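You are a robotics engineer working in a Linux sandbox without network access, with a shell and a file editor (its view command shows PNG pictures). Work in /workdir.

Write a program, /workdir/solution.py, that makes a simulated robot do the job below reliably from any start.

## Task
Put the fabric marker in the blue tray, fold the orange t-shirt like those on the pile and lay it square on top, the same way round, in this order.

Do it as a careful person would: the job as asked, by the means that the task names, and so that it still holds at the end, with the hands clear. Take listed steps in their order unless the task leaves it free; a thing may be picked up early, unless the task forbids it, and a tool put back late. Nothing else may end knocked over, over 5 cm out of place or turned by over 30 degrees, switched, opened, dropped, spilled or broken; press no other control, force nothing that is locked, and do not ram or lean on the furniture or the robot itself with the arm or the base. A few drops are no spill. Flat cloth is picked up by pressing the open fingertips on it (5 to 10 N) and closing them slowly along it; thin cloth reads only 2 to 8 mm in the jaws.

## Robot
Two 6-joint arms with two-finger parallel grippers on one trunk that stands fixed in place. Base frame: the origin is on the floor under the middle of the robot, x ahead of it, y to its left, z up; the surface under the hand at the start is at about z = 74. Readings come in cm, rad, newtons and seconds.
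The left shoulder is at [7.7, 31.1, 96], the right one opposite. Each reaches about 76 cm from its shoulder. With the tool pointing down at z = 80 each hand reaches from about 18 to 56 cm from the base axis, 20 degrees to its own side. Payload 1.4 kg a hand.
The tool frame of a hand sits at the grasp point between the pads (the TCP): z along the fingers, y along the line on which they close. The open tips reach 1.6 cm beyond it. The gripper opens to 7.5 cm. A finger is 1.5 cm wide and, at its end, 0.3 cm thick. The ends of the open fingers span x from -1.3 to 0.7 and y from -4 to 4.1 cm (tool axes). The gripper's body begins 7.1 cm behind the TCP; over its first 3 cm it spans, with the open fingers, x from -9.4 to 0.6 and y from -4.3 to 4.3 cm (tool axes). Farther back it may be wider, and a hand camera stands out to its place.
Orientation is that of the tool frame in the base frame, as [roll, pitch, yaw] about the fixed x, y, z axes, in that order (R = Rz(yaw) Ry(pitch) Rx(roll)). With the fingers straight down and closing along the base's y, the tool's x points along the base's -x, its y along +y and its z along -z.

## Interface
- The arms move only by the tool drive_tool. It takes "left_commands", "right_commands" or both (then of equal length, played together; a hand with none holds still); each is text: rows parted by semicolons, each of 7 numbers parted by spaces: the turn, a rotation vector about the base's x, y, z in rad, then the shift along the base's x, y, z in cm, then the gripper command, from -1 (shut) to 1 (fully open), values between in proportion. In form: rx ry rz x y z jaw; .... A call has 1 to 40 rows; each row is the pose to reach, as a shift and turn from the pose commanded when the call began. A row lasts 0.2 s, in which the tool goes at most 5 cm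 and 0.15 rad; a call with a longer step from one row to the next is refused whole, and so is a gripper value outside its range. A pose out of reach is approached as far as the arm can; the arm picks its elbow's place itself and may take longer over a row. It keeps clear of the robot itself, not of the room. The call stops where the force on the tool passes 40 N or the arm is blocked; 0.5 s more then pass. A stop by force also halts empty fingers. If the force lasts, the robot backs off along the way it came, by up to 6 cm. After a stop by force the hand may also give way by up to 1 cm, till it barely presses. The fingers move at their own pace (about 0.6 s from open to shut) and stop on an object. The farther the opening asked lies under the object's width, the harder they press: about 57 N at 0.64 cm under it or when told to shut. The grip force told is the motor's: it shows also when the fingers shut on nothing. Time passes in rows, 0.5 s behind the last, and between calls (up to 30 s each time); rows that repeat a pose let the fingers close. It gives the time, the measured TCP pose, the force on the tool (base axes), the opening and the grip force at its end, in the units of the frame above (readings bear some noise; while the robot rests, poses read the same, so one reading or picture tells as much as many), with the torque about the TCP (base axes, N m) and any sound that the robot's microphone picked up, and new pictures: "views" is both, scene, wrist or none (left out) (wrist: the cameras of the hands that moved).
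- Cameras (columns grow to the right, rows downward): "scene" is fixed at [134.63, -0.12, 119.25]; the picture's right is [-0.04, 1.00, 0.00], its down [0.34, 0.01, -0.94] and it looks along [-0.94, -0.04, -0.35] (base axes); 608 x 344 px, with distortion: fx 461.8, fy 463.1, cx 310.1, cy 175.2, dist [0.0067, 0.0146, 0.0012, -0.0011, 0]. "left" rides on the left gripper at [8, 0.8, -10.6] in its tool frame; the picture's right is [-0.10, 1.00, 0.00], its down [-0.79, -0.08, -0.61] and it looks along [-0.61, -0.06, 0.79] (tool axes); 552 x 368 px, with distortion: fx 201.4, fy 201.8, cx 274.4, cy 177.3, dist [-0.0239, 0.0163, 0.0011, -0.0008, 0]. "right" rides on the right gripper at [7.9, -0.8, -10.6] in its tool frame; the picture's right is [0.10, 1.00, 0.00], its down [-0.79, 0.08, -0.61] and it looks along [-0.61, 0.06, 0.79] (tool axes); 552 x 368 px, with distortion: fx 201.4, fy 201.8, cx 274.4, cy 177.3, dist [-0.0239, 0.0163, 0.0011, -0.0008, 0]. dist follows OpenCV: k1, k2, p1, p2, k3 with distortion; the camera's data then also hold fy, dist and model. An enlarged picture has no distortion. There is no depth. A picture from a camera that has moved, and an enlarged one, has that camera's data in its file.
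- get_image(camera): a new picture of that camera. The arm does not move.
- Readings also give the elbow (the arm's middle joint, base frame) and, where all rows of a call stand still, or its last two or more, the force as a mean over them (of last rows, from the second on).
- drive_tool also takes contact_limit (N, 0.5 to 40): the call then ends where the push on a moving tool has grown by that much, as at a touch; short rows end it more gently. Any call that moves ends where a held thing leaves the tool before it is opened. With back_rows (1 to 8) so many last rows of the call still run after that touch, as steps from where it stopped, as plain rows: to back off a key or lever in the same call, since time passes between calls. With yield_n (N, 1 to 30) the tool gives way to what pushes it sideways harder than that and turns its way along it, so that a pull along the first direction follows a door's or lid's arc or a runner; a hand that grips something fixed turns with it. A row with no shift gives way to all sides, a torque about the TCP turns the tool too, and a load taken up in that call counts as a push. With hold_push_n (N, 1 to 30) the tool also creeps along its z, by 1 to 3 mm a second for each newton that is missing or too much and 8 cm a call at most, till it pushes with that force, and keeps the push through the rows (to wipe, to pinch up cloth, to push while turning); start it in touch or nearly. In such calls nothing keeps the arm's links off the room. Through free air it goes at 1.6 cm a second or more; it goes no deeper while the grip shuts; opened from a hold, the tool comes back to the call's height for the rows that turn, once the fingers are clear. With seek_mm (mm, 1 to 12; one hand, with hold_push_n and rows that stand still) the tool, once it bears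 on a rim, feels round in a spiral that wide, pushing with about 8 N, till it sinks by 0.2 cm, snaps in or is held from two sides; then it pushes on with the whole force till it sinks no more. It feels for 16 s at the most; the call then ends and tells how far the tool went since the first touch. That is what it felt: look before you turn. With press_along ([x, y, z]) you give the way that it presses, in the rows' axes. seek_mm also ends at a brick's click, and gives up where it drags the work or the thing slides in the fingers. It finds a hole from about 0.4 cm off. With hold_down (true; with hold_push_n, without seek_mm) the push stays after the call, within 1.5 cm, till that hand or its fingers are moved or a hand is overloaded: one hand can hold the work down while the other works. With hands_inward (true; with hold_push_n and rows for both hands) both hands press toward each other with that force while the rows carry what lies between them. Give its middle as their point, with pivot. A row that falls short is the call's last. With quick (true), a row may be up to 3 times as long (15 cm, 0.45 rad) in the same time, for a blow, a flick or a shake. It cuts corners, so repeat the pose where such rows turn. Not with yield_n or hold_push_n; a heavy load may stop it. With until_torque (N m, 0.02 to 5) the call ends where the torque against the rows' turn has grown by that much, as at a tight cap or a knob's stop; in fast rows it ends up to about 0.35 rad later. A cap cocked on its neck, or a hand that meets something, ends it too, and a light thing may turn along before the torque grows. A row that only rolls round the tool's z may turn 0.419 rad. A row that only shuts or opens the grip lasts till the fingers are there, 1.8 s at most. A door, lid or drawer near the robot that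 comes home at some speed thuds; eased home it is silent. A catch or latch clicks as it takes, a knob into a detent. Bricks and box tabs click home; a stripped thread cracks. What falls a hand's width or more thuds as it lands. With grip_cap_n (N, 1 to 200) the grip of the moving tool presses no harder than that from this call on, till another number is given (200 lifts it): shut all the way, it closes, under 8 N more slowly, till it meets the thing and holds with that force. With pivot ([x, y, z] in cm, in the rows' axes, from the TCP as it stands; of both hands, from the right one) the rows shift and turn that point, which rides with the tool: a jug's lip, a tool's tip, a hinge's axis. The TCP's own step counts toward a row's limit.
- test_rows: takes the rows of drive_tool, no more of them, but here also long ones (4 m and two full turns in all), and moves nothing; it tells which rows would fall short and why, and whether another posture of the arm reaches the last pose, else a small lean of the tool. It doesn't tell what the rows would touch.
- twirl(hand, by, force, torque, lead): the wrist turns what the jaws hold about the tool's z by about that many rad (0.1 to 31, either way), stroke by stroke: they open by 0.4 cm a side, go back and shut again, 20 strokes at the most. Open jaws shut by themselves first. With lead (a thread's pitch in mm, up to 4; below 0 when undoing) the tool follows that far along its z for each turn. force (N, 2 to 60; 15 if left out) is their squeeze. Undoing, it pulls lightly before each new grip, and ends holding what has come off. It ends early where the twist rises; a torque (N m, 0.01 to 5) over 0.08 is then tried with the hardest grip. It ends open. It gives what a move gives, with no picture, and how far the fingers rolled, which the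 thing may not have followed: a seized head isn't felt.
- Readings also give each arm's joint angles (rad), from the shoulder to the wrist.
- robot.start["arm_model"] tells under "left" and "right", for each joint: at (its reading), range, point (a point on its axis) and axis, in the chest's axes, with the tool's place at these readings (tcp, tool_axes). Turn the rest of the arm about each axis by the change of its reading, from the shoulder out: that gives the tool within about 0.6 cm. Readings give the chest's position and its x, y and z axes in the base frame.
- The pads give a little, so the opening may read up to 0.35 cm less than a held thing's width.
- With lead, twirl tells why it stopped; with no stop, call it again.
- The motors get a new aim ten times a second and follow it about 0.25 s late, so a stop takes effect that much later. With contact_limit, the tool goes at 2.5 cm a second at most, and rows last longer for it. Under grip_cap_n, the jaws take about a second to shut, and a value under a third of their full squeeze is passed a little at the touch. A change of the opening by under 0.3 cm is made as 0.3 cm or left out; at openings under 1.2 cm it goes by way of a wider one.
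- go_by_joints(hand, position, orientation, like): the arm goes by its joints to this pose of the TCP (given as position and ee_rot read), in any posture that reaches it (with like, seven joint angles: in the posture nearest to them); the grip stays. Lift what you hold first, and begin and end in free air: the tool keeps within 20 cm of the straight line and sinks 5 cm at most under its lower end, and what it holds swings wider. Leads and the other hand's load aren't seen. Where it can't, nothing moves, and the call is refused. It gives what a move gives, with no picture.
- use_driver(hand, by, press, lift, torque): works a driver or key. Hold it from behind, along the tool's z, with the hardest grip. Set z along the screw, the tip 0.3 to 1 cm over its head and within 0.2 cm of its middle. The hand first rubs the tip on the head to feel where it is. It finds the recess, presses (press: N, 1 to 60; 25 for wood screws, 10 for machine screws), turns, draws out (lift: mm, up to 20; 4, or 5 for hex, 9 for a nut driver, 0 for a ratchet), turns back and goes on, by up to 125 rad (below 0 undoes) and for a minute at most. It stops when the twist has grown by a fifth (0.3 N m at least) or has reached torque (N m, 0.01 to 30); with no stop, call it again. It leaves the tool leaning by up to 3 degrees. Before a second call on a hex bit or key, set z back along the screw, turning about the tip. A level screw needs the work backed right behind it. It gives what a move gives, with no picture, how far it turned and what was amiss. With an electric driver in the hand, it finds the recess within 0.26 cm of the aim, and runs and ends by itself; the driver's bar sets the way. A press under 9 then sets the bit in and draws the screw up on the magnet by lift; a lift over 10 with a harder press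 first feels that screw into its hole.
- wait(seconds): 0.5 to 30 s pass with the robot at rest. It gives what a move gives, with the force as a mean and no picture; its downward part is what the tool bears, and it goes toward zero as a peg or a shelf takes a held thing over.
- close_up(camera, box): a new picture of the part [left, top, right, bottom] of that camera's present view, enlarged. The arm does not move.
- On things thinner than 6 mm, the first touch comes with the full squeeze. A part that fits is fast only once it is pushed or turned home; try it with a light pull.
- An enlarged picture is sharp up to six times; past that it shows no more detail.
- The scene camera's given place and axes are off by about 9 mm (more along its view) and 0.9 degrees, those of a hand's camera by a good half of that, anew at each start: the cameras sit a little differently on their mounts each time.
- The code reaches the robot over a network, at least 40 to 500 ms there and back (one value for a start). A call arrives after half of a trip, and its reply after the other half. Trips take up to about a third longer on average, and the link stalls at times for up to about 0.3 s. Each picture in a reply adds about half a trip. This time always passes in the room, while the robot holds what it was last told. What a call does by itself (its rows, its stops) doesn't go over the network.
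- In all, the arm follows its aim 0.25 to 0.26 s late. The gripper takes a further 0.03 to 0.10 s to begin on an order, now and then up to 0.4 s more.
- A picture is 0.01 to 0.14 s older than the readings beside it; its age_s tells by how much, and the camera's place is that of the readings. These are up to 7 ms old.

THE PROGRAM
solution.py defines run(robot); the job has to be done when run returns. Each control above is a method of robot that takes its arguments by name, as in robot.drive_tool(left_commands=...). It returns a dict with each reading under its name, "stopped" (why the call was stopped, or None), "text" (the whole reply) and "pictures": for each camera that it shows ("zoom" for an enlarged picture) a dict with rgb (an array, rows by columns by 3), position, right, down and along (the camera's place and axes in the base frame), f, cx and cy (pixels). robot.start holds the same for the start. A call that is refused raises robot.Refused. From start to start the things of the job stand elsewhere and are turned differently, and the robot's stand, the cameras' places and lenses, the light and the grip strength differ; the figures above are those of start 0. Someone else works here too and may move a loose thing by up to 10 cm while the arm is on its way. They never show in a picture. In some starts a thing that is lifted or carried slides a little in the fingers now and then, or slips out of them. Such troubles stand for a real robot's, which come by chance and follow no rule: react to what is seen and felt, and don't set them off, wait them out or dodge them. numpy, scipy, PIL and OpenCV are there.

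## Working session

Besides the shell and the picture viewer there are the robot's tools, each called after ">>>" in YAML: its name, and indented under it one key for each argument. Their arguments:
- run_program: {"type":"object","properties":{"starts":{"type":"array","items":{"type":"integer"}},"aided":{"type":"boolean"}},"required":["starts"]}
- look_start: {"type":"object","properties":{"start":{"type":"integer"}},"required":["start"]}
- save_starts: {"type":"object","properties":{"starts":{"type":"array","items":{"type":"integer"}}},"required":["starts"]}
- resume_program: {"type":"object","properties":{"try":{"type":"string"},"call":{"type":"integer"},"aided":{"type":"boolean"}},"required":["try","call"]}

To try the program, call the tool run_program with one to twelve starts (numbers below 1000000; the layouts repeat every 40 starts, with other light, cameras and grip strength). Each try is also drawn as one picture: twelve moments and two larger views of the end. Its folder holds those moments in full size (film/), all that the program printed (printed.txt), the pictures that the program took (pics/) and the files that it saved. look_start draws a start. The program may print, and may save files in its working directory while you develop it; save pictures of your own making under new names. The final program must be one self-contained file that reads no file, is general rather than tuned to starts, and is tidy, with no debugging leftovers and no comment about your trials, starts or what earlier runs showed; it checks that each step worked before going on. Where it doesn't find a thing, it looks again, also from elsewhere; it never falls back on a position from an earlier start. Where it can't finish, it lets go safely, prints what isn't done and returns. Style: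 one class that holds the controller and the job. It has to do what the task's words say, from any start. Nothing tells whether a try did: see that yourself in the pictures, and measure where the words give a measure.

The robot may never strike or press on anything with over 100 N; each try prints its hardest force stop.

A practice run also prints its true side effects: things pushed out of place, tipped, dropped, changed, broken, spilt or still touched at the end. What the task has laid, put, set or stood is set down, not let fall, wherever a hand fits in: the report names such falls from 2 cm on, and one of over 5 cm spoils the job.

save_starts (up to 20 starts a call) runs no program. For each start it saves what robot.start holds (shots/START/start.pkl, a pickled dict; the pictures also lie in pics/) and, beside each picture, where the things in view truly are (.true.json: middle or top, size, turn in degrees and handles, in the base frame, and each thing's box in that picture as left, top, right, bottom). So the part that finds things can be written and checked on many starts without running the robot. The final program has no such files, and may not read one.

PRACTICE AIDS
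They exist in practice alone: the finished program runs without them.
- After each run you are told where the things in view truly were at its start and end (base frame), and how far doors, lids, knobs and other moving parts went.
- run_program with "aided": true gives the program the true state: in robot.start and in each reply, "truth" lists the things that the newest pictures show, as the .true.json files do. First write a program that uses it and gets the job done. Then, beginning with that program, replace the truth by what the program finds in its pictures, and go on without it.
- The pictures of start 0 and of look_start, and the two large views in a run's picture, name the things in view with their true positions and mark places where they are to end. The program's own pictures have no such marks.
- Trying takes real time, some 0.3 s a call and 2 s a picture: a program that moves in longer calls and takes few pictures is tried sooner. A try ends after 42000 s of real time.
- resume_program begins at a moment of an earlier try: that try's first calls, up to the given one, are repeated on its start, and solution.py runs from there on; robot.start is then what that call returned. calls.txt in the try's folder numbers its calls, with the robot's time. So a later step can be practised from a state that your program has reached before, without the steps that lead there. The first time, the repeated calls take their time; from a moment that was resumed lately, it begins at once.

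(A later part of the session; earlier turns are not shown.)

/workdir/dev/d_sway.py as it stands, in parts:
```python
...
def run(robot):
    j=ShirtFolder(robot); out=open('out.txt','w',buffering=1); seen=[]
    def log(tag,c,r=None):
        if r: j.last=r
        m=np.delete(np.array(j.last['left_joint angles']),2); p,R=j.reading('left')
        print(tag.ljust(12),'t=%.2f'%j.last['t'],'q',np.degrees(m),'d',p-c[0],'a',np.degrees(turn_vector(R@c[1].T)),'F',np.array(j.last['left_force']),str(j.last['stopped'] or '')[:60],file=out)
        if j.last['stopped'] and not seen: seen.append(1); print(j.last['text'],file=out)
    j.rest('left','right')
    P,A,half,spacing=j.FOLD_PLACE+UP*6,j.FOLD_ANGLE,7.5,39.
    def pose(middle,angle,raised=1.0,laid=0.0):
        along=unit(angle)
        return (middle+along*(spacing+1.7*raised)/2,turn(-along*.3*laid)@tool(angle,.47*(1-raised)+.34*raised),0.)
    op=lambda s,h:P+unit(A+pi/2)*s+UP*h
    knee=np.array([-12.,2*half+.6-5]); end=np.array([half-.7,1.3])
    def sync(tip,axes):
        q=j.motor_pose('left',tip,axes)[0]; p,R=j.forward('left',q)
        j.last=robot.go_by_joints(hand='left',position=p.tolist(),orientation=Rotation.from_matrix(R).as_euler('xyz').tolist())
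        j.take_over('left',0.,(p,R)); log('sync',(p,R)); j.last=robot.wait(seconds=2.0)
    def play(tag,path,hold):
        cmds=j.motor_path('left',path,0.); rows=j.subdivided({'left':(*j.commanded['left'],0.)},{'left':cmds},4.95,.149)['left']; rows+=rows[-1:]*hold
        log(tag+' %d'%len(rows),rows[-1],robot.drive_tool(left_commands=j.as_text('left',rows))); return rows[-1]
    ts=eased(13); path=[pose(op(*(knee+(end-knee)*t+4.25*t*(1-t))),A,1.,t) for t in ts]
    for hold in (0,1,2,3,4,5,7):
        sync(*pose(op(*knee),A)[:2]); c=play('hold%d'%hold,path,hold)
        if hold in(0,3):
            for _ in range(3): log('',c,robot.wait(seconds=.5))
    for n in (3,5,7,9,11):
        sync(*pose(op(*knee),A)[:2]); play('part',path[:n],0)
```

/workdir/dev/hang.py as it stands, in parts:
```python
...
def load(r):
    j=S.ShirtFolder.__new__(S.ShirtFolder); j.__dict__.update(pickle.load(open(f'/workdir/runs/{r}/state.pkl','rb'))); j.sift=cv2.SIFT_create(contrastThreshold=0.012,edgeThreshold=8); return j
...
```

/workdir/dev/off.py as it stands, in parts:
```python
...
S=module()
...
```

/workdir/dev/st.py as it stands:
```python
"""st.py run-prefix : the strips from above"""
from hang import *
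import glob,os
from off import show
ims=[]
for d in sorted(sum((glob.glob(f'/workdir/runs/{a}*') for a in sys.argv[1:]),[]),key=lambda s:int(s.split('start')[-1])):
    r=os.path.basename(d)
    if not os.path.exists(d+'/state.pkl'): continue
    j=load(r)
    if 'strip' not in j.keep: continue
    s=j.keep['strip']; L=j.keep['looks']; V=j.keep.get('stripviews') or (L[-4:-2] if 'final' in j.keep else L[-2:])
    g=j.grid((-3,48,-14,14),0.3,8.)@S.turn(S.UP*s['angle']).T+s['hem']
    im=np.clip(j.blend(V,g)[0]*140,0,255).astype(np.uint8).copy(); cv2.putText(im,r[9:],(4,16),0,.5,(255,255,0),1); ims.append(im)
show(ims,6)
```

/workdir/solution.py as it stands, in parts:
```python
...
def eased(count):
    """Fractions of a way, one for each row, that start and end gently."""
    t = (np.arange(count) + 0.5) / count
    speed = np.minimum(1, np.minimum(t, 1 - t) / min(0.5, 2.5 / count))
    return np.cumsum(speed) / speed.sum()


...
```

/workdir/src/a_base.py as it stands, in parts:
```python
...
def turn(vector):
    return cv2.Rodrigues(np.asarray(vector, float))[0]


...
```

```bash
cd /workdir; cat src/*.py > solution.py; for s in 203 210; do echo == $s; cat runs/042_start$s/out.txt | grep -v "^sync" | cut -c1-170; done; grep sync runs/042_start203/out.txt | cut -c1-170 | head -5
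```

```text
== 203
hold0 13     t=11.50 q [  6.3  36.8  98.7  22.9  92.9  48.7] d [-2.4  0.2 -2.5] a [ 1.0  4.4  0.3] F [-1.2  0.0 -0.4] stopped in row 13 (left hand): the arm was blocked; 
t: 11.5
left_position: [50.91, 22.59, 80.33]
left_ee_rot: [-2.883, 0.281, -2.354]
left_force: [-1.2, 0.0, -0.4]
left_torque: [0.02, 0.02, 0.03]
left_grip_width: 0.0
left_grasp_force: 42.7
left_joint angles: [0.11, 0.642, 0.0, 1.723, 0.4, 1.621, 0.85]
left_elbow: [23.69, 28.1, 117.1]
right_position: [27.07, -45.11, 100.41]
right_ee_rot: [-3.133, -0.007, 2.838]
right_force: [1.1, 0.5, -0.3]
right_torque: [0.02, -0.01, -0.02]
right_grip_width: 7.49
right_grasp_force: 0.1
right_joint angles: [-0.571, 0.117, 0.0, 1.606, 1.421, 1.581, -0.267]
right_elbow: [10.29, -32.7, 122.18]
left joints allow a turn about the tool's z of: [2.967, -1.222]
chest position: [-0.0, 0.01, 96.01]
chest axes: [[1.0, 0.0, 0.0], [0.0, 1.0, 0.0], [0.0, 0.0, 1.0]]
stops so far: 1
stopped in row 13 (left hand): the arm was blocked; the commanded pose is now the measured one
             t=12.80 q [  6.3  36.7  98.0  22.9  92.8  48.7] d [-1.8  0.2 -2.1] a [ 0.9  3.6  0.3] F [-1.0  0.4  0.2] 
             t=14.10 q [  6.3  36.7  97.9  22.9  92.8  48.7] d [-1.8  0.2 -2.1] a [ 0.9  3.6  0.3] F [-1.5  0.9  0.3] 
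             t=15.30 q [  6.3  36.7  97.9  22.9  92.8  48.7] d [-1.8  0.2 -2.0] a [ 0.9  3.6  0.3] F [-0.5 -0.1 -0.3] 
hold1 14     t=23.90 q [  6.3  36.7  98.9  23.4  92.9  48.8] d [-2.6  0.2 -2.5] a [ 1.1  4.9  0.3] F [-2.0 -0.1  0.4] stopped in row 14 (left hand): the arm was blocked; 
hold2 15     t=32.70 q [  6.4  36.8  98.5  23.5  92.9  48.7] d [-2.5  0.2 -2.4] a [ 1.1  4.8  0.2] F [-2.0 -0.7 -0.9] stopped in row 15 (left hand): the arm was blocked; 
hold3 16     t=41.20 q [  6.3  36.7  97.1  23.0  92.8  48.7] d [-1.3  0.1 -1.6] a [ 0.8  2.9  0.3] F [-0.4 -0.3 -0.8] 
             t=42.40 q [  6.3  36.7  96.6  23.0  92.8  48.7] d [-1.0  0.0 -1.3] a [ 0.7  2.3  0.3] F [-0.6 -0.2 -1.0] 
             t=43.70 q [  6.3  36.7  96.6  23.0  92.8  48.7] d [-1.0  0.0 -1.3] a [ 0.7  2.3  0.3] F [-1.6  0.8 -1.4] 
             t=45.00 q [  6.3  36.7  96.5  23.0  92.8  48.7] d [-1.0  0.0 -1.3] a [ 0.8  2.3  0.3] F [-0.4 -1.3 -0.8] 
hold4 17     t=53.60 q [  6.2  36.7  97.3  22.7  92.6  48.9] d [-1.4  0.1 -1.7] a [ 0.5  2.8  0.4] F [-0.6  0.5 -1.4] 
hold5 18     t=62.50 q [  6.2  37.0  96.6  23.4  92.7  49.0] d [-1.2  0.1 -1.6] a [ 0.6  3.0  0.6] F [-0.9  0.0 -0.6] 
hold7 20     t=71.80 q [  6.3  36.7  97.0  23.1  92.7  49.0] d [-1.3  0.0 -1.6] a [ 0.6  2.9  0.5] F [ 0.0 -0.7 -0.4] 
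part 3       t=77.60 q [  19.4   54.4   46.0   45.8  105.3   58.4] d [ 0.3 -0.1  0.1] a [-0.2 -1.1  0.4] F [ 1.5 -0.6  0.6] 
part 5       t=83.40 q [  16.9   47.8   59.5   41.8  103.0   56.4] d [ 0.3 -0.3  0.2] a [-0.2 -1.8  0.3] F [-0.5  0.4 -1.4] 
part 7       t=89.60 q [ 13.8  45.1  66.7  41.0  99.9  54.0] d [ 0.7 -0.2  0.1] a [-0.3 -1.9  0.3] F [ 0.3 -0.3 -0.2] 
part 9       t=97.00 q [ 11.0  42.6  76.3  39.1  97.6  52.3] d [-0.4 -0.1 -0.8] a [ 0.5  0.1  0.7] F [-2.4  1.0 -0.5] stopped in row 9 (left hand): the arm was blocked; t
part 11      t=104.70 q [  7.6  38.0  92.6  27.8  94.0  49.6] d [-1.7  0.1 -1.9] a [ 0.7  3.5  0.2] F [-2.0  0.7 -0.9] stopped in row 11 (left hand): the arm was blocked;
== 210
hold0 13     t=10.80 q [  6.3  37.0  94.9  23.3  92.8  48.6] d [-0.2 -0.1 -0.7] a [ 0.6  1.2  0.2] F [ 1.8 -0.8 -0.7] 
             t=12.00 q [  6.3  37.0  94.9  23.3  92.8  48.6] d [-0.2 -0.0 -0.7] a [ 0.6  1.2  0.2] F [ 2.0 -0.4 -0.9] 
             t=13.10 q [  6.3  37.0  94.9  23.3  92.8  48.6] d [-0.2 -0.0 -0.7] a [ 0.6  1.2  0.2] F [ 1.7 -0.2  1.1] 
             t=14.20 q [  6.3  37.0  94.9  23.3  92.8  48.6] d [-0.2 -0.0 -0.7] a [ 0.6  1.2  0.2] F [ 2.8 -0.6 -1.4] 
hold1 14     t=22.00 q [  6.2  37.0  95.0  23.1  92.6  48.5] d [-0.2 -0.0 -0.8] a [ 0.5  1.2  0.1] F [ 1.7 -0.7 -0.6] 
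hold2 15     t=29.90 q [  6.4  36.9  94.9  23.4  92.9  48.7] d [-0.2 -0.1 -0.7] a [ 0.8  1.2  0.2] F [ 1.8 -0.7 -0.3] 
hold3 16     t=38.00 q [  6.5  36.9  94.8  23.5  93.0  48.8] d [-0.2 -0.1 -0.7] a [ 0.8  1.2  0.3] F [ 1.9  0.0 -0.3] 
             t=39.20 q [  6.5  36.9  94.9  23.5  93.0  48.8] d [-0.2 -0.1 -0.7] a [ 0.8  1.2  0.3] F [ 1.7 -0.9 -0.6] 
             t=40.40 q [  6.4  36.9  94.9  23.5  93.0  48.8] d [-0.2 -0.1 -0.7] a [ 0.8  1.2  0.3] F [ 2.0  0.3 -0.4] 
             t=41.60 q [  6.4  36.9  94.9  23.4  93.0  48.8] d [-0.2 -0.1 -0.7] a [ 0.8  1.2  0.3] F [ 1.2 -1.3  0.2] 
hold4 17     t=49.90 q [  6.3  36.8  95.1  23.2  92.7  48.5] d [-0.2 -0.0 -0.6] a [ 0.6  1.2  0.1] F [ 2.1 -0.6 -0.6] 
hold5 18     t=58.50 q [  6.2  36.9  94.8  23.8  92.4  48.6] d [-0.3 -0.0 -0.7] a [ 0.3  1.6  0.1] F [ 1.8  0.0 -0.4] 
hold7 20     t=67.40 q [  6.3  37.0  95.0  23.2  92.7  48.6] d [-0.2 -0.1 -0.8] a [ 0.6  1.2  0.1] F [ 0.6  0.0  0.6] 
part 3       t=72.90 q [  19.4   56.8   43.9   48.3  105.3   58.4] d [-0.2  0.1 -1.5] a [ 0.8  1.6  0.4] F [-2.3  1.7 -0.8] 
part 5       t=78.20 q [  16.8   49.9   56.6   45.6  102.7   56.0] d [-0.2 -0.0 -0.8] a [ 0.6  1.2  0.1] F [ 3.1 -1.1  0.2] 
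part 7       t=84.20 q [  14.0   46.3   65.5   44.1  100.1   54.1] d [-0.3 -0.1 -0.8] a [ 0.6  1.1  0.3] F [ 0.6  0.6 -1.4] 
part 9       t=90.60 q [ 11.0  43.5  74.3  40.8  97.2  51.8] d [-0.3 -0.2 -0.7] a [ 0.5  0.9  0.1] F [ 3.3 -0.6  0.2] 
part 11      t=97.60 q [  7.7  38.2  89.9  27.9  94.1  49.6] d [-0.2 -0.1 -0.8] a [ 0.5  1.1  0.2] F [ 2.8 -0.2 -1.1] 
sync         t=4.80 q [  21.9   62.4   32.0   49.1  107.1   59.5] d [-0.3 -0.1 -0.5] a [ 0.6  1.1 -0.9] F [ 4.9 -1.0  0.8] 
sync         t=17.00 q [  21.9   62.2   31.6   49.6  107.2   60.0] d [-0.3 -0.0 -0.1] a [ 0.3  1.0 -0.5] F [-1.3  1.2 -0.6] 
sync         t=25.60 q [  21.8   62.3   31.6   49.5  107.0   60.0] d [-0.3  0.0 -0.2] a [ 0.1  1.0 -0.4] F [-1.0  1.6  0.5] 
sync         t=34.40 q [  21.8   62.1   32.4   49.0  107.0   59.7] d [-0.3 -0.0 -0.4] a [ 0.3  1.1 -0.8] F [ 2.6 -1.3  0.4] 
sync         t=46.60 q [  21.8   62.4   31.5   49.6  107.1   59.9] d [-0.3 -0.0 -0.2] a [ 0.3  1.1 -0.4] F [-1.3 -0.1  0.6] 
```

```bash
cd /workdir/dev; export OMP_NUM_THREADS=1 OPENBLAS_NUM_THREADS=1; python3 st.py 039_start203 037_start95 029_start95 021_start3 039_start210 039_start211; python3 - <<'EOF'
from hang import *
for r in ['039_start203','037_start95','029_start95','039_start210','039_start211','039_start206']:
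    j=load(r); k=j.keep; T=[x for x in k['truth strip'] if x['name']=='orange t-shirt'][0]; R=S.turn(S.UP*0.7)
    c=(np.array(T['own_corners'])-j.FOLD_PLACE)@R; s=k['strip']; p=(s['points']-j.FOLD_PLACE)@R
    print(r,'corners',c[:,:2].round(1).tolist(),'edges',[(u,round(p[abs(p[:,0]-u)<.5,1].min(),1),round(p[abs(p[:,0]-u)<.5,1].max(),1)) for u in(-18,0,16)])
EOF
```

```text
039_start203 corners [[-22.1, 0.0], [-20.0, -3.3], [14.5, 2.8], [12.8, -5.2]] edges [(-18, np.float64(-9.5), np.float64(6.8)), (0, np.float64(-10.1), np.float64(8.7)), (16, np.float64(-9.5), np.float64(10.7))]
037_start95 corners [[-21.7, 1.2], [-20.4, -3.3], [14.3, 3.3], [13.2, -6.9]] edges [(-18, np.float64(-9.7), np.float64(6.6)), (0, np.float64(-10.1), np.float64(8.2)), (16, np.float64(-9.5), np.float64(9.9))]
029_start95 corners [[-22.0, -1.2], [-20.4, -3.5], [14.4, 3.9], [13.7, -6.1]] edges [(-18, np.float64(-10.0), np.float64(6.1)), (0, np.float64(-9.7), np.float64(8.0)), (16, np.float64(-9.1), np.float64(10.3))]
039_start210 corners [[-21.4, 0.1], [-20.5, -3.9], [12.8, 5.6], [13.4, -6.9]] edges [(-18, np.float64(-9.9), np.float64(6.6)), (0, np.float64(-10.3), np.float64(6.9)), (16, np.float64(-8.6), np.float64(7.6))]
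039_start211 corners [[-22.0, -0.3], [-20.9, -3.4], [12.7, 5.6], [12.5, -8.0]] edges [(-18, np.float64(-10.1), np.float64(6.5)), (0, np.float64(-10.0), np.float64(7.5)), (16, np.float64(-8.8), np.float64(8.1))]
039_start206 corners [[-21.1, -1.7], [-20.2, -5.6], [11.6, 5.8], [13.7, -6.2]] edges [(-18, np.float64(-11.0), np.float64(6.3)), (0, np.float64(-9.6), np.float64(7.3)), (16, np.float64(-7.9), np.float64(8.3))]
```

View /workdir/pics/a.png

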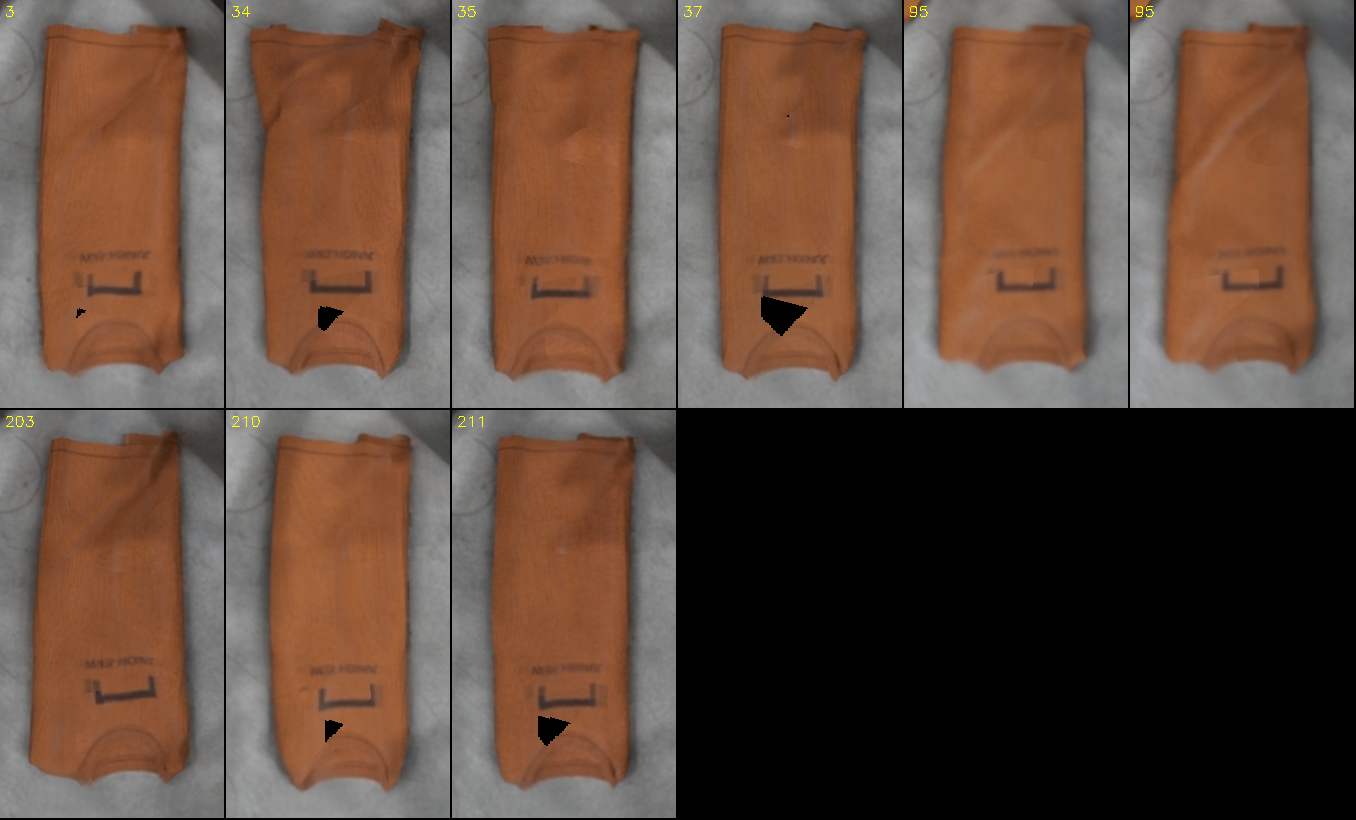

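```bash
cd /workdir/dev; export OMP_NUM_THREADS=1 OPENBLAS_NUM_THREADS=1; python3 pbtab.py 039 -203
```

```text
             wh    wm    wc    sL    sR    u0    u1  farR  farL  farW  hemL  hemR   top | SLOW1 SLOW2 SHIFT SMOOT START   TOE GRIP_ CROSS  BEND STRIP
039 200    18.4  17.9  17.5   2.8   2.5 -10.8  12.6   9.1  10.1  19.3   5.8   2.5   3.8 |   1.8   1.8   0.3   4.0   2.9  0.25   3.5   1.4  1.35   1.0
039 201    16.6  16.3  14.9   7.5   2.9 -10.8  12.8  10.5  10.2  20.6   5.5  10.0   3.7 |   1.0   1.8   0.3   5.5   3.4   0.0   3.5   1.4   1.7   1.0
039 202    16.1  16.1  15.9   0.4   2.0 -11.1  12.8  11.0   8.6  19.6   0.9   5.2   4.6 |   1.8   1.0   0.6   5.5   3.4  0.25   2.7   1.4   1.7   1.8
039 203    17.0  18.8  20.2   2.1   1.3 -10.8  11.0  10.3  12.5  22.8   7.4   6.9   6.3 |   1.0   1.8   0.3   4.0   2.9  0.25   3.5   0.7   1.7   1.8
039 204    18.2  17.5  16.6   2.6   3.4 -11.0  12.5   9.8   9.7  19.5   4.6   6.2   4.2 |   1.0   1.0   0.6   5.5   3.4   0.0   3.5   1.4  1.35   1.8
039 205    16.8  16.8  15.8   1.7   1.0 -10.7  12.9   8.4  10.5  19.0   3.9   2.0   4.0 |   1.0   1.0   0.6   4.0   2.9  0.25   2.7   1.4   1.7   1.0
039 206    18.0  16.8  16.3   0.7   3.2 -11.3  11.6   8.6   9.9  18.4   4.8   3.6   3.9 |   1.8   1.0   0.6   4.0   2.9   0.0   3.5   0.7   1.7   1.8
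039 207    18.4  16.8  16.6   2.6   2.0 -11.2  13.2  11.9  10.6  22.5   8.6   5.8   4.3 |   1.8   1.8   0.3   4.0   2.9   0.0   2.7   1.4  1.35   1.8
039 208    17.9  16.6  15.9   2.3   1.0 -11.1  11.9  10.5   9.5  20.0   5.2   8.0   4.0 |   1.8   1.8   0.3   5.5   3.4   0.0   2.7   0.7   1.7   1.0
039 209    18.2  17.3  16.5   3.0   3.8 -11.2  12.9  10.6  10.5  21.1   8.0   6.5   3.6 |   1.0   1.8   0.3   5.5   3.4  0.25   2.7   0.7  1.35   1.8
039 210    16.3  17.2  16.3   2.4   1.6 -11.2  11.8   9.2   9.2  18.4   3.5   3.3   3.8 |   1.8   1.0   0.6   5.5   3.4  0.25   3.5   0.7  1.35   1.0
039 211    16.8  17.4  16.8   1.9   1.2 -11.1  12.6   9.4   9.9  19.3   5.6   4.2   3.7 |   1.0   1.0   0.6   4.0   2.9   0.0   2.7   0.7  1.35   1.0
mean       17.4  17.0  16.3   2.5   2.2 -11.1  12.5   9.9   9.9  19.8   5.1   5.2   4.0
sd          0.9   0.5   0.7   1.8   1.0   0.2   0.5   1.0   0.6   1.2   2.0   2.3   0.3
SLOW1      +0.2  -0.2  +0.3  -1.5  -0.4  -0.2  -0.4  +0.3  -0.5  -0.2  -0.7  -1.0  +0.2
SLOW2      +0.9  +0.0  -0.0  +2.0  +0.4  +0.0  +0.3  +1.1  +0.5  +1.7  +2.7  +2.5  -0.2
SMOOTHING  -0.5  -0.3  -0.6  +1.1  +0.5  -0.0  -0.1  +0.8  -0.6  +0.2  -1.1  +2.9  +0.0
TOE        -0.5  +0.2  +0.2  -0.9  -0.2  +0.1  +0.2  -0.4  -0.2  -0.6  -1.3  -2.4  -0.0
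GRIP_INSE  +0.1  +0.3  +0.1  +1.2  +0.9  +0.0  -0.5  -0.9  -0.1  -1.0  -0.5  -0.2  -0.2
CROSS      -0.0  -0.2  -0.1  +0.8  +0.1  +0.2  +0.6  +0.4  +0.2  +0.6  -0.5  +0.2  +0.3
BEND       -0.6  -0.8  -1.0  -0.1  -0.4  +0.1  -0.2  -0.2  -0.3  -0.5  -2.0  +1.0  +0.1
STRIP_STR  +0.7  -0.1  +0.2  -1.2  +1.2  -0.2  +0.2  +0.8  -0.0  +0.8  +0.4  +0.5  +0.3
```

View /workdir/pics/a.png

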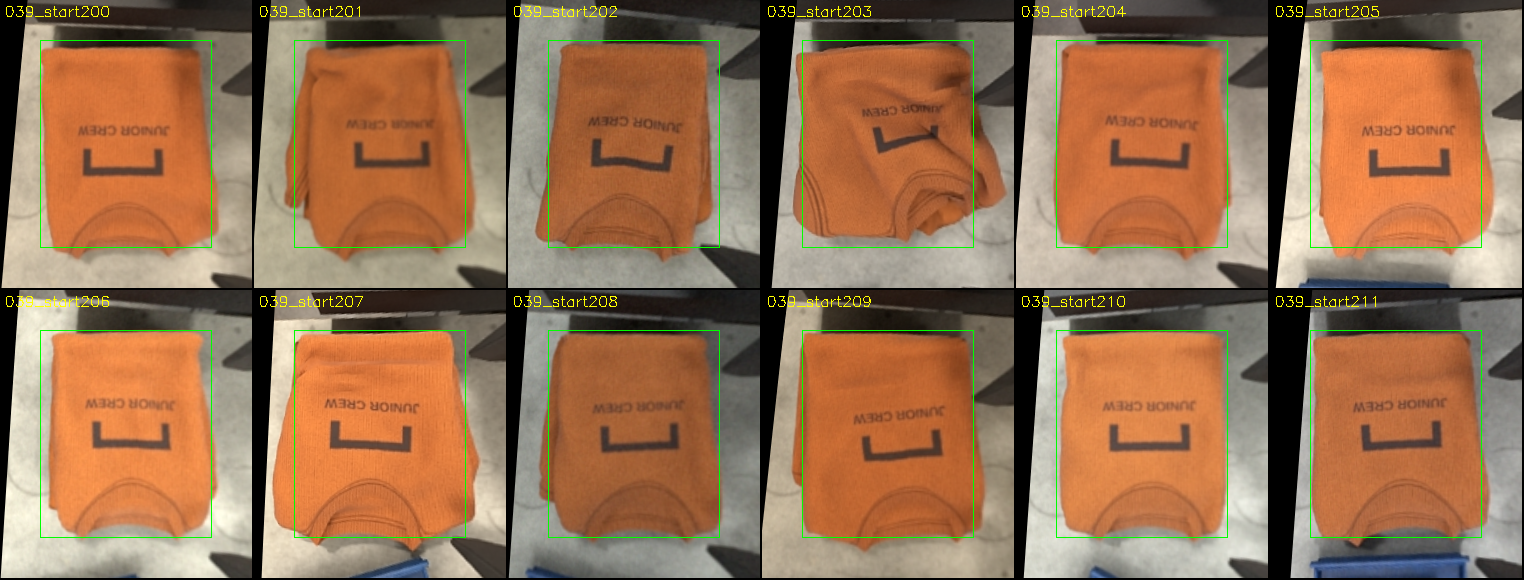

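```bash
cd /workdir; python3 - <<'EOF'
s=open('dev/d_sway.py').read()
a=s.index("    ts=eased(13)")
s=s[:a]+'''    def trap(n,r):
        t=np.arange(n)+.5; v=np.minimum(1,np.minimum(t,n-t)/r); return np.cumsum(v)/v.sum()
    def sn(n,p):
        v=np.sin(pi*(np.arange(n)+.5)/n)**p; return np.cumsum(v)/v.sum()
    for name,ts in [('t13,2.5',trap(13,2.5)),('t16,4',trap(16,4)),('t16,6',trap(16,6)),('t20,5',trap(20,5)),('t20,7',trap(20,7)),('t20,10',trap(20,10)),('t24,4',trap(24,4)),('t24,6',trap(24,6)),('t24,8',trap(24,8)),('t24,12',trap(24,12)),
                    ('s16,1',sn(16,1)),('s20,1',sn(20,1)),('s24,1',sn(24,1)),('s16,2',sn(16,2)),('s20,2',sn(20,2)),('s24,2',sn(24,2)),('s30,2',sn(30,2)),('s30,1',sn(30,1)),('t30,8',trap(30,8))]:
        sync(*pose(op(*knee),A)[:2]); play(name,[pose(op(*(knee+(end-knee)*t+4.25*t*(1-t))),A,1.,t) for t in ts],0)
'''
s=s.replace("if j.last['stopped'] and not seen","if 0")
open('dev/d_sway.py','w').write(s)
EOF
cat src/*.py dev/d_sway.py > solution.py
```

```text
(no output)
```

>>> run_program:
  starts: [203,95]

```text
start 203: the program ran to its end; ended at 195 s after 58 calls; force stops 0; side effects: none; picture: runs/043_start203/film.png
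truly, at the start (base frame, cm): fabric marker middle [37.6, 32.4, 74.8], turned 11.0 degrees; blue tray top [60.4, -40.7, 74.4], turned -66.0 degrees; orange t-shirt middle [42.8, 1.0, 74.2], its own corners (two of the hem, then the upper outer ends) [[18.5, 16.0, 74.2], [20.9, -17.2, 74.2], [56.0, -23.3, 74.3], [52.5, 27.0, 74.3]], the middle of its top edge [63.1, 2.5, 74.2], 100% lying open; folded orange t-shirt middle [30.8, -32.2, 79.2], turned -92.0 degrees; folded orange t-shirt middle [30.7, -32.3, 77.1], turned -91.0 degrees; folded orange t-shirt middle [31.2, -33.1, 75.0], turned -93.0 degrees
truly, at the end (base frame, cm): fabric marker middle [37.6, 32.4, 74.8], turned 11.0 degrees; blue tray top [60.4, -40.7, 74.4], turned -66.0 degrees; orange t-shirt middle [42.8, 1.0, 74.2], its own corners (two of the hem, then the upper outer ends) [[18.5, 16.0, 74.2], [20.9, -17.2, 74.2], [56.0, -23.3, 74.3], [52.5, 27.0, 74.3]], the middle of its top edge [63.1, 2.5, 74.2], 100% lying open; folded orange t-shirt middle [30.8, -32.2, 79.2], turned -92.0 degrees; folded orange t-shirt middle [30.7, -32.3, 77.1], turned -91.0 degrees; folded orange t-shirt middle [31.2, -33.1, 75.0], turned -93.0 degrees; blue tray middle [60.4, -40.7, 75.5], turned -66.0 degrees

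start 95: the program ran to its end; ended at 196 s after 58 calls; force stops 0; side effects: none; picture: runs/043_start95/film.png
truly, at the start (base frame, cm): fabric marker middle [40.8, 28.8, 74.8], turned 2.0 degrees; blue tray top [59.4, -40.0, 74.4], turned -115.0 degrees; orange t-shirt middle [42.8, 1.0, 74.2], its own corners (two of the hem, then the upper outer ends) [[18.5, 16.0, 74.2], [20.9, -17.2, 74.2], [56.0, -23.3, 74.3], [52.5, 27.0, 74.3]], the middle of its top edge [63.1, 2.5, 74.2], 100% lying open; folded orange t-shirt middle [31.3, -31.3, 79.2], turned -85.0 degrees; folded orange t-shirt middle [31.4, -30.9, 77.1], turned -84.0 degrees; folded orange t-shirt middle [32.1, -31.6, 75.0], turned -86.0 degrees
truly, at the end (base frame, cm): fabric marker middle [40.8, 28.8, 74.8], turned 2.0 degrees; blue tray top [59.4, -40.0, 74.4], turned -115.0 degrees; orange t-shirt middle [42.8, 1.0, 74.2], its own corners (two of the hem, then the upper outer ends) [[18.5, 16.0, 74.2], [20.9, -17.2, 74.2], [56.0, -23.3, 74.3], [52.5, 27.0, 74.3]], the middle of its top edge [63.1, 2.5, 74.2], 100% lying open; folded orange t-shirt middle [31.3, -31.3, 79.2], turned -85.0 degrees; folded orange t-shirt middle [31.4, -30.9, 77.1], turned -84.0 degrees; folded orange t-shirt middle [32.1, -31.6, 75.0], turned -86.0 degrees; blue tray middle [59.4, -40.0, 75.5], turned -115.0 degrees
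```

```bash
cd /workdir; cat src/*.py > solution.py; for s in 203 95; do echo == $s; cat runs/043_start$s/out.txt | grep -v "^sync" | cut -c1-170; done
```

```text
== 203
t13,2.5 13   t=11.50 q [  6.3  36.7  98.6  22.9  92.9  48.8] d [-2.2  0.2 -2.3] a [ 1.0  4.2  0.5] F [-0.4  0.1  0.3] stopped in row 13 (left hand): the arm was blocked; 
t16,4 16     t=20.50 q [  6.2  36.9  98.4  23.8  92.7  48.7] d [-2.5  0.2 -2.4] a [ 0.9  5.0  0.2] F [-1.3  0.0 -0.4] stopped in row 16 (left hand): the arm was blocked; 
t16,6 16     t=29.60 q [  6.4  36.7  99.1  23.3  92.7  48.7] d [-2.8  0.1 -2.6] a [ 0.9  5.1  0.1] F [-1.0 -0.1 -0.6] stopped in row 16 (left hand): the arm was blocked; 
t20,5 20     t=39.50 q [  6.3  36.7  97.5  23.7  92.7  48.6] d [-1.9  0.1 -1.9] a [ 0.7  3.9  0.2] F [-1.4 -0.8  0.0] stopped in row 20 (left hand): the arm was blocked; 
t20,7 20     t=49.40 q [  6.4  34.7  99.0  21.9  92.7  48.8] d [-1.6  0.0 -0.9] a [ 0.5  1.7  0.3] F [-1.7 -0.1 -0.7] stopped in row 20 (left hand): the arm was blocked; 
t20,10 20    t=59.20 q [  6.3  35.1  98.7  21.9  92.7  48.8] d [-1.5  0.1 -1.1] a [ 0.5  1.8  0.4] F [-1.5  0.3  0.0] stopped in row 20 (left hand): the arm was blocked; 
t24,4 24     t=69.90 q [  6.5  36.7  98.9  23.8  93.1  48.9] d [-2.8  0.2 -2.6] a [ 1.3  5.3  0.3] F [-2.0  1.5  0.0] stopped in row 24 (left hand): the arm was blocked; 
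t24,6 24     t=80.60 q [  6.4  35.2  98.3  22.3  92.7  48.8] d [-1.4 -0.0 -0.9] a [ 0.6  1.8  0.1] F [-2.3 -0.2 -1.0] stopped in row 24 (left hand): the arm was blocked; 
t24,8 24     t=90.60 q [  6.2  37.0  96.8  23.3  92.6  48.6] d [-1.4  0.1 -1.7] a [ 0.6  3.1  0.1] F [-0.6  0.1 -0.2] 
t24,12 24    t=101.20 q [  6.4  34.9  98.1  22.4  92.8  48.8] d [-1.3 -0.0 -0.7] a [ 0.7  1.6  0.3] F [-1.6  0.1 -0.1] stopped in row 24 (left hand): the arm was blocked;
s16,1 16     t=110.30 q [  6.3  35.7  98.4  22.4  92.9  48.8] d [-1.7  0.1 -1.4] a [ 0.8  2.6  0.4] F [-2.4 -0.3 -1.1] stopped in row 16 (left hand): the arm was blocked;
s20,1 20     t=120.10 q [  6.4  36.9  98.8  23.9  92.7  49.0] d [-2.9  0.1 -2.7] a [ 0.9  5.6  0.4] F [-2.0  0.2 -0.5] stopped in row 20 (left hand): the arm was blocked;
s24,1 24     t=130.70 q [  6.4  35.9  98.4  23.5  92.8  48.8] d [-2.2  0.1 -1.7] a [ 0.9  3.9  0.3] F [-1.0 -0.2 -0.1] stopped in row 24 (left hand): the arm was blocked;
s16,2 16     t=139.70 q [  6.3  34.4  98.6  21.5  92.8  48.9] d [-1.1  0.0 -0.4] a [ 0.4  0.6  0.5] F [-1.6  0.0 -1.1] stopped in row 16 (left hand): the arm was blocked;
s20,2 20     t=149.60 q [  6.4  36.7  98.5  23.2  92.8  48.7] d [-2.4  0.1 -2.3] a [ 1.0  4.4  0.2] F [-2.6  0.0 -0.3] stopped in row 20 (left hand): the arm was blocked;
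s24,2 24     t=160.20 q [  6.3  35.4  98.5  22.5  92.8  48.8] d [-1.7  0.1 -1.2] a [ 0.7  2.4  0.3] F [-1.8  0.0 -0.6] stopped in row 24 (left hand): the arm was blocked;
s30,2 30     t=171.50 q [  6.3  35.2  97.3  22.7  92.7  48.7] d [-1.0 -0.0 -0.4] a [ 0.6  1.2  0.2] F [-1.9 -0.2  0.1] 
s30,1 30     t=183.30 q [  6.2  35.2  98.7  23.3  92.4  48.7] d [-2.1  0.1 -1.2] a [ 0.4  3.3  0.2] F [-2.2  0.7 -0.5] stopped in row 30 (left hand): the arm was blocked;
t30,8 30     t=194.80 q [  6.4  36.8  97.0  23.1  92.9  48.8] d [-1.4  0.0 -1.7] a [ 0.8  3.0  0.3] F [ 0.4  0.8 -0.4] 
== 95
t13,2.5 13   t=11.20 q [  6.3  37.1  94.9  23.3  92.6  48.7] d [-0.3 -0.1 -0.8] a [ 0.5  1.4  0.1] F [-0.3 -0.5  0.2] 
t16,4 16     t=20.20 q [  6.2  36.9  95.4  22.9  92.5  48.5] d [-0.3 -0.0 -0.8] a [ 0.3  1.3  0.1] F [ 2.7  0.2 -0.7] 
t16,6 16     t=29.30 q [  6.3  36.9  95.3  23.1  92.8  48.6] d [-0.3 -0.0 -0.8] a [ 0.6  1.4  0.3] F [ 2.3  0.4 -0.7] 
t20,5 20     t=39.10 q [  6.1  37.0  95.1  22.8  92.6  48.5] d [-0.1  0.0 -0.8] a [ 0.5  0.9  0.1] F [ 2.1 -0.1 -0.4] 
t20,7 20     t=48.80 q [  6.4  36.8  96.7  23.2  92.8  48.8] d [-1.2 -0.1 -1.5] a [ 0.7  2.8  0.2] F [ 0.2 -0.4 -0.4] 
t20,10 20    t=58.50 q [  6.4  37.2  96.8  23.8  92.9  48.7] d [-1.6  0.1 -1.9] a [ 1.0  3.9  0.2] F [-1.6  0.3 -1.3] 
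t24,4 24     t=69.10 q [  6.4  37.2  96.6  23.8  93.0  48.7] d [-1.5  0.1 -1.8] a [ 1.0  3.7  0.2] F [-0.5 -1.1 -0.7] 
t24,6 24     t=79.70 q [  6.4  36.8  97.3  23.4  93.0  48.8] d [-1.7  0.0 -1.8] a [ 1.0  3.5  0.3] F [-0.9  0.7 -0.5] 
t24,8 24     t=90.40 q [  6.3  36.9  95.0  23.2  92.7  48.7] d [-0.2 -0.1 -0.7] a [ 0.5  1.1  0.2] F [ 1.2  0.7 -0.3] 
t24,12 24    t=101.30 q [  6.3  37.0  97.0  23.3  92.8  48.8] d [-1.5  0.1 -1.8] a [ 0.9  3.3  0.4] F [-1.5 -0.2  0.1] 
s16,1 16     t=110.20 q [  6.2  36.7  97.0  23.0  92.5  48.7] d [-1.3  0.0 -1.6] a [ 0.4  2.8  0.1] F [-0.3 -0.6 -0.5] 
s20,1 20     t=120.00 q [  6.3  36.7  95.3  23.2  92.6  48.8] d [-0.3 -0.1 -0.7] a [ 0.3  1.3  0.3] F [ 2.9 -0.3 -0.8] 
s24,1 24     t=130.50 q [  6.3  36.6  96.0  23.1  92.7  48.8] d [-0.7 -0.0 -1.0] a [ 0.5  1.7  0.3] F [ 0.9 -0.6 -1.4] 
s16,2 16     t=139.60 q [  6.5  36.9  96.8  23.2  93.0  49.1] d [-1.3 -0.1 -1.6] a [ 0.8  2.9  0.4] F [ 0.3 -0.6 -0.5] 
s20,2 20     t=149.30 q [  6.3  36.9  96.3  23.3  92.7  48.6] d [-1.0  0.0 -1.4] a [ 0.7  2.6  0.2] F [ 0.7 -0.5 -0.5] 
s24,2 24     t=160.00 q [  6.3  36.9  96.3  23.5  92.9  48.8] d [-1.1  0.0 -1.4] a [ 0.8  2.7  0.3] F [-1.9  0.7 -0.2] 
s30,2 30     t=171.80 q [  6.2  36.9  94.9  23.4  92.8  48.6] d [-0.2 -0.0 -0.7] a [ 0.6  1.2  0.2] F [ 1.9  0.5 -0.7] 
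s30,1 30     t=183.60 q [  6.4  37.2  94.7  23.9  93.1  48.8] d [-0.3 -0.1 -0.9] a [ 0.9  1.8  0.3] F [ 1.7 -0.3 -0.4] 
t30,8 30     t=195.40 q [  6.3  36.6  95.6  22.8  92.8  48.6] d [-0.3 -0.1 -0.7] a [ 0.6  1.0  0.2] F [ 2.2 -1.1 -0.9] 
```

```bash
cd /workdir; cat src/d_marker.py src/f_run.py; sed -n 1,60p src/c_find.py
```

```text
    # ---------------------------------------------------------------- the marker

    CARRY_HEIGHT = 4.2

    @staticmethod
    def marker_pose(middle, yaw, pitch, roll):
        """Where the hand is when it holds the marker lying on this point; roll turns it about its length."""
        axes = turn(unit(yaw) * roll) @ tool(yaw, pitch)
        return middle + UP * MARKER_RADIUS + axes[:, 2] * 0.5, axes

    def plan_hold(self, hand, middle, angle, pitches, most_roll):
        """The most upright (yaw, pitch, roll) with which a hand can be at a marker lying there."""
        heading = atan2(*(middle - SHOULDER[hand])[1::-1])
        holds = [(heading + wrap(angle + flip - heading), pitch, roll) for flip in (0, pi) for pitch in pitches
                 for roll in np.arange(-7, 8) * 0.1 if abs(roll) <= most_roll]
        for hold in sorted(holds, key=lambda h: h[1] + 2 * abs(h[2]) + 0.1 * abs(h[0] - heading)):
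            tip, axes = self.marker_pose(middle, *hold)
            if abs(hold[0] - heading) < 2 and self.reaches(hand, tip + UP * self.CARRY_HEIGHT, axes):
                return hold
        return None

    def plan_pick(self, hand, marker):
        most_roll = 0.25 if hand == "right" else 0.55
        return self.plan_hold(hand, marker["middle"], marker["angle"], np.arange(8) * 0.1, most_roll)

    @staticmethod
    def lies_on(point, thing):
        return np.linalg.norm(thing["points"][:, :2] - point[:2], axis=1).min() < 0.5

    def locate_marker(self, views, tray, box=BENCH):
        """The marker, with the height of what it lies on."""
        marker = self.find_marker(views, box)
        if marker and (self.lies_on(marker["middle"], tray) or self.lies_on(marker["middle"], self.shirt)):
            return self.find_marker(views, around(marker["middle"], 12), TABLE + TRAY_FLOOR)
        return marker

    @staticmethod
    def in_tray(marker, tray, margin=0.3):
        """Whether both ends of the marker lie inside the tray's walls by this margin."""
        ends = marker["middle"] + np.outer([-0.5, 0.5], unit(marker["angle"]) * MARKER_LENGTH) - tray["middle"]
        return (abs(ends @ turn(UP * tray["angle"]))[:, :2] < TRAY_INSIDE / 2 - margin).all()

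    @staticmethod
    def has_moved(tray, seen):
        """Whether a tray that may be partly hidden is seen somewhere else."""
        hidden = abs(seen["length"] - tray["length"]) + abs(seen["width"] - tray["width"])
        return (np.linalg.norm(seen["middle"] - tray["middle"]) > 1 + hidden
                or abs(wrap(seen["angle"] - tray["angle"], pi)) > 0.12 + 0.1 * hidden)

    def relay_spot(self):
        """A bare place where the left hand can lay the marker pointing at the right shoulder."""
        cloth = self.shirt["points"][::7]
        spots = self.grid((28, 46, 0, 45), TABLE, 1.0).reshape(-1, 3)
        for spot in spots[np.argsort(np.linalg.norm(spots - SHOULDER["right"], axis=1))]:
            angle = atan2(*(spot - SHOULDER["right"])[1::-1])
            if hypot(*(spot - SHOULDER["left"])[:2]) > 19 and all(
                    np.linalg.norm(cloth - spot - unit(angle) * along, axis=1).min() > 2 for along in (-7, 0, 7)):
                return {"middle": spot, "angle": angle}
        raise Failed("there is no room to pass the marker on")

    def pick_marker(self, hand, marker, tray):
        """Grip the marker where it is seen from just above. Gives the hold, or None."""
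        for _ in range(4):
            hold = marker and self.plan_pick(hand, marker)
            if hold is None:
                return None
            tip, axes = self.marker_pose(marker["middle"], *hold)
            above = tip - axes[:, 2] * 8
            over = [(np.r_[above[:2], 90], axes, OPEN)] if np.linalg.norm(above - self.goal[hand][0]) > 12 else []
            self.must_move(**{hand: over + [(above, axes, OPEN)]})
            self.settle(hand)
            before, box = marker, around(marker["middle"], 18)
            marker = (self.locate_marker([self.look(hand)], tray, box)
                      or self.locate_marker([self.scene_view(box)], tray, box))
            if marker and np.linalg.norm(marker["middle"] - before["middle"]) < 2.5:
                hold = (hold[0] + wrap(marker["angle"] - hold[0], pi), *hold[1:])
                if abs(wrap(marker["angle"] - before["angle"], pi)) < 0.25:
                    break
        else:
            return None
        tip, axes = self.marker_pose(marker["middle"], *hold)
        self.must_move(2.5, **{hand: [(tip - axes[:, 2] * 4, axes, 3.3 if marker["middle"][2] > TABLE + 0.1 else 4.4)]})
        self.settle(hand)
        self.lower(hand, tip, axes)
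        self.must_move(**{hand: [(None, None, 2.6), (None, None, 0.0)]})
        if not self.holds_marker(hand):
            return None
        self.must_move(1.5, **{hand: [(tip + UP * self.CARRY_HEIGHT, None, None)]})
        return (marker["middle"], *hold) if self.holds_marker(hand) else None

    def lower(self, hand, tip, axes):
        """Come down on a place ever more slowly; a touch may end it early."""
        heights = (1.7, 1.2, 0.85, 0.6, 0.38, 0.18, 0.0)
        self.move(1.0, 0.0, **{hand: [(tip + UP * height, axes, None) for height in heights]})

    def holds_marker(self, hand):
        return 0.9 < self.opening(hand) < 2.8

    def carry_marker(self, hand, held, place):
        """Carry the marker low, level and round the pile, till it is over the place. Gives the new hold."""
        hold = self.plan_hold(hand, place["middle"], place["angle"], [held[2]], 0.75)
        if hold is None:
            raise Failed(f"the {hand} hand cannot reach the place for the marker")
        begin, end, pile = held[0], place["middle"], np.r_[self.pile["middle"][:2], TABLE]
        way = end - begin
        nearest = begin + way * np.clip((pile - begin) @ way / max(way @ way, 1), 0.3, 0.7)
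        corner = pile + (nearest - pile) * max(1, 26 / np.linalg.norm(nearest - pile))
        legs = np.cumsum([0, np.linalg.norm(corner - begin), np.linalg.norm(end - corner)])
        path = []
        for t in eased(max(int(legs[2] / 3.2), int(abs(hold[0] - held[1]) / 0.08)) + 3):
            point = np.array([np.interp(t * legs[2], legs, column) for column in zip(begin, corner, end)])
            turned = np.add(held[1:], np.subtract(hold, held[1:]) * min(1, 1.25 * t))
            path.append((*self.marker_pose(point + UP * self.CARRY_HEIGHT, *turned), 0.0))
        if not self.move(4.0, 0.0, **{hand: path}) and self.holds_marker(hand):
            self.must_move(1.5, **self.not_reached)
        return (end, *hold)

    def set_marker_down(self, hand, held):
        self.settle(hand)
        tip, axes = self.marker_pose(*held)
        self.lower(hand, tip + UP * 0.15, axes)
        width = self.opening(hand) + 1.1
        self.must_move(1.2, **{hand: [(None, None, width), (None, None, None), (tip - axes[:, 2] * 4, None, None)]})

    def put_down(self, *hands):
        """Lower whatever the hands hold to what is below it and open them there."""
        paths = {}
        for hand in hands:
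            tip, _, width = self.goal[hand]
            if width == 0 and self.opening(hand) > 0.04:
                over_pile = self.pile and np.linalg.norm(self.pile["points"][:, :2] - tip[:2], axis=1).min() < 2
                paths[hand] = [(np.r_[tip[:2], self.pile["middle"][2] + 2.2 if over_pile else TABLE + 1.2], None, None)]
        if paths:
            self.move(1.5, 0.0, **paths)
            self.move(1.5, 0.0, **{hand: [(None, None, 3.0), (None, None, None)] for hand in paths})

    def rise(self, hand):
        """Draw a hand back and up from what it worked on, and look at that."""
        tip, axes, _ = self.goal[hand]
        clear = tip - axes[:, 2] * 4
        self.must_move(3.0, **{hand: [(clear, None, max(self.opening(hand), 2.5)),
                                      (clear - axes[:, 2] * 3 + UP * 3, None, OPEN)]})
        view = self.look(hand)
        self.must_move(**{hand: [(np.r_[self.goal[hand][0][:2], 92], None, None), self.rest_pose(hand)]})
        return view

    def bring_marker(self, hand, marker, tray):
        """Take the marker to the tray or, with the left hand, toward it. Gives where to look for it next."""
        held = self.pick_marker(hand, marker, tray)
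        if held is None:
            return marker["middle"]
        held = self.carry_marker(hand, held, tray if hand == "right" else self.relay_spot())
        for _ in range(2 if hand == "right" else 0):
            seen = self.find_tray([self.scene_view(around(tray["middle"], 24))])
            if not (seen and self.has_moved(tray, seen) and self.holds_marker(hand)):
                break
            tray, held = seen, self.carry_marker(hand, held, seen)
        if self.holds_marker(hand):
            self.set_marker_down(hand, held)
        return held[0]

    def stow_marker(self, views):
        """Bring the marker into the tray; where the right hand cannot reach it, the left passes it on."""
        tray = self.search("tray", self.find_tray, views[-2:])
        marker = self.search("marker", lambda seen: self.locate_marker(seen, tray), views)
        for _ in range(8):
            if self.in_tray(marker, tray):
                return tray
            hand = next((hand for hand in HANDS[::-1] if self.plan_pick(hand, marker)), None)
            if hand is None:
                raise Failed("the marker lies out of reach")
            try:
                near = self.bring_marker(hand, marker, tray)
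            except Failed:
                self.put_down(hand)
                near = None
            views = [self.rise(hand)] + self.scene_views()
            tray = self.search("tray", self.find_tray, views[-2:])
            marker = (near is not None and self.locate_marker(views, tray, around(near, 17))
                      or self.search("marker", lambda seen: self.locate_marker(seen, tray)))
        raise Failed("the marker did not get into the tray")

    # ---------------------------------------------------------------- the job

    def withdraw(self):
        """Set down whatever is held and take both hands away."""
        self.put_down(*HANDS)
        for hand in HANDS:
            if np.linalg.norm(self.goal[hand][0] - self.rest_pose(hand)[0]) > 1:
                self.rise(hand)

    def work(self, undone):
        """Do the steps in their order, striking each from the list once it is seen to be done."""
        views = self.survey()
        self.pile = self.search("pile", self.find_pile, views)
        tray = self.stow_marker(views)
        marker_step = undone.pop(0)
        self.fold_shirt()
        views = self.look_at_pile()
        fault = self.pile_fault(views)
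        if not fault:
            undone.pop()
        undone.insert(0, marker_step)
        marker = (self.locate_marker(views, tray, around(tray["middle"], 14))
                  or self.search("marker", lambda seen: self.locate_marker(seen, tray)))
        if not self.in_tray(marker, tray, -1.2):
            self.stow_marker(self.tour(self.look) + self.scene_views())
        undone.pop(0)
        if fault:
            raise Failed(fault)

    def run(self):
        undone = ["putting the marker in the tray", "folding the t-shirt neatly onto the pile"]
        try:
            self.work(undone)
            print("Done: the marker is in the tray and the t-shirt lies folded on the pile.")
        except Exception as trouble:    # whatever ends the job, the hands have to let go
            print(f"Not done: {' and '.join(undone)}, since {trouble}.")
            try:
                self.withdraw()
            except (Failed, self.robot.Refused) as trouble:
                print(f"The hands could not be taken back, since {trouble}.")


def run(robot):
    ShirtFolder(robot).run()
    # ---------------------------------------------------------------- finding things

    def tints(self, view, points):
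        """Colours as parts of the bare table's, and which of the points the view shows."""
        colours, shown = self.sample(view, points)
        return (colours + 1) / self.table_colour[view["camera"]], shown

    @staticmethod
    def sharpness(view, points):
        rays = view["place"] - points
        return min(view["lens"][0, 0], 700) * rays[..., 2] ** 2 / (rays ** 2).sum(axis=-1) ** 1.5

    def blend(self, views, points):
        """The views' tints at a grid of points, each weighed by how sharply it shows them."""
        total, weights = 0, 1e-12
        for view in views:
            tints, shown = self.tints(view, points)
            weight = shown * self.sharpness(view, points) ** 3
            total, weights = total + tints * weight[..., None], weights + weight
        return (total / weights[..., None]).astype(np.float32), weights > 1e-9

    @staticmethod
    def hull(mask):
        """The convex hull of a mask's largest cluster."""
        mask = ndimage.binary_opening(mask, np.ones((2, 2)))
        labels, count = ndimage.label(ndimage.binary_dilation(mask, np.ones((9, 9))))
        filled = np.zeros(mask.shape, np.uint8)
        if count:
            cells = np.argwhere(mask & (labels == np.bincount(labels[mask]).argmax()))
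            cv2.fillConvexPoly(filled, cv2.convexHull(cells[:, ::-1].astype(np.int32)), 1)
        return filled > 0

    def patches(self, views, box, heights, has_colour, share=0.6, convex=False):
        """The patches that have a colour at all these heights in that share of the views,
        each as its points, the largest first."""
        mask = True
        for height in heights:
            points = self.grid(box, height, CELLS)
            hits = count = 0
            for view in views:
                tints, shown = self.tints(view, points)
                coloured = self.hull(shown & has_colour(tints)) if convex else has_colour(tints)
                hits, count = hits + (shown & coloured), count + (shown & (coloured | (tints.max(axis=2) > 0.35)))
            mask = mask & (hits > share * count)
        mask = ndimage.binary_opening(ndimage.binary_fill_holes(mask), np.ones((5, 5)))
        labels, count = ndimage.label(mask)
        return sorted((points[labels == k + 1] for k in range(count)), key=len, reverse=True)

    @staticmethod
    def rectangle(points, angle):
        """Middle, length and width of a patch that lies along this angle."""
        axes = np.array([unit(angle), unit(angle + pi / 2), UP])
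        local = points @ axes.T
        spans = []
        for along, across in ((0, 1), (1, 0)):
            lanes = np.round(local[:, across]).astype(int)
            lanes -= lanes.min()
            index = np.unique(lanes)
            spans.append([np.percentile(ndimage.minimum(local[:, along], lanes, index), 30),
                          np.percentile(ndimage.maximum(local[:, along], lanes, index), 70)])
```

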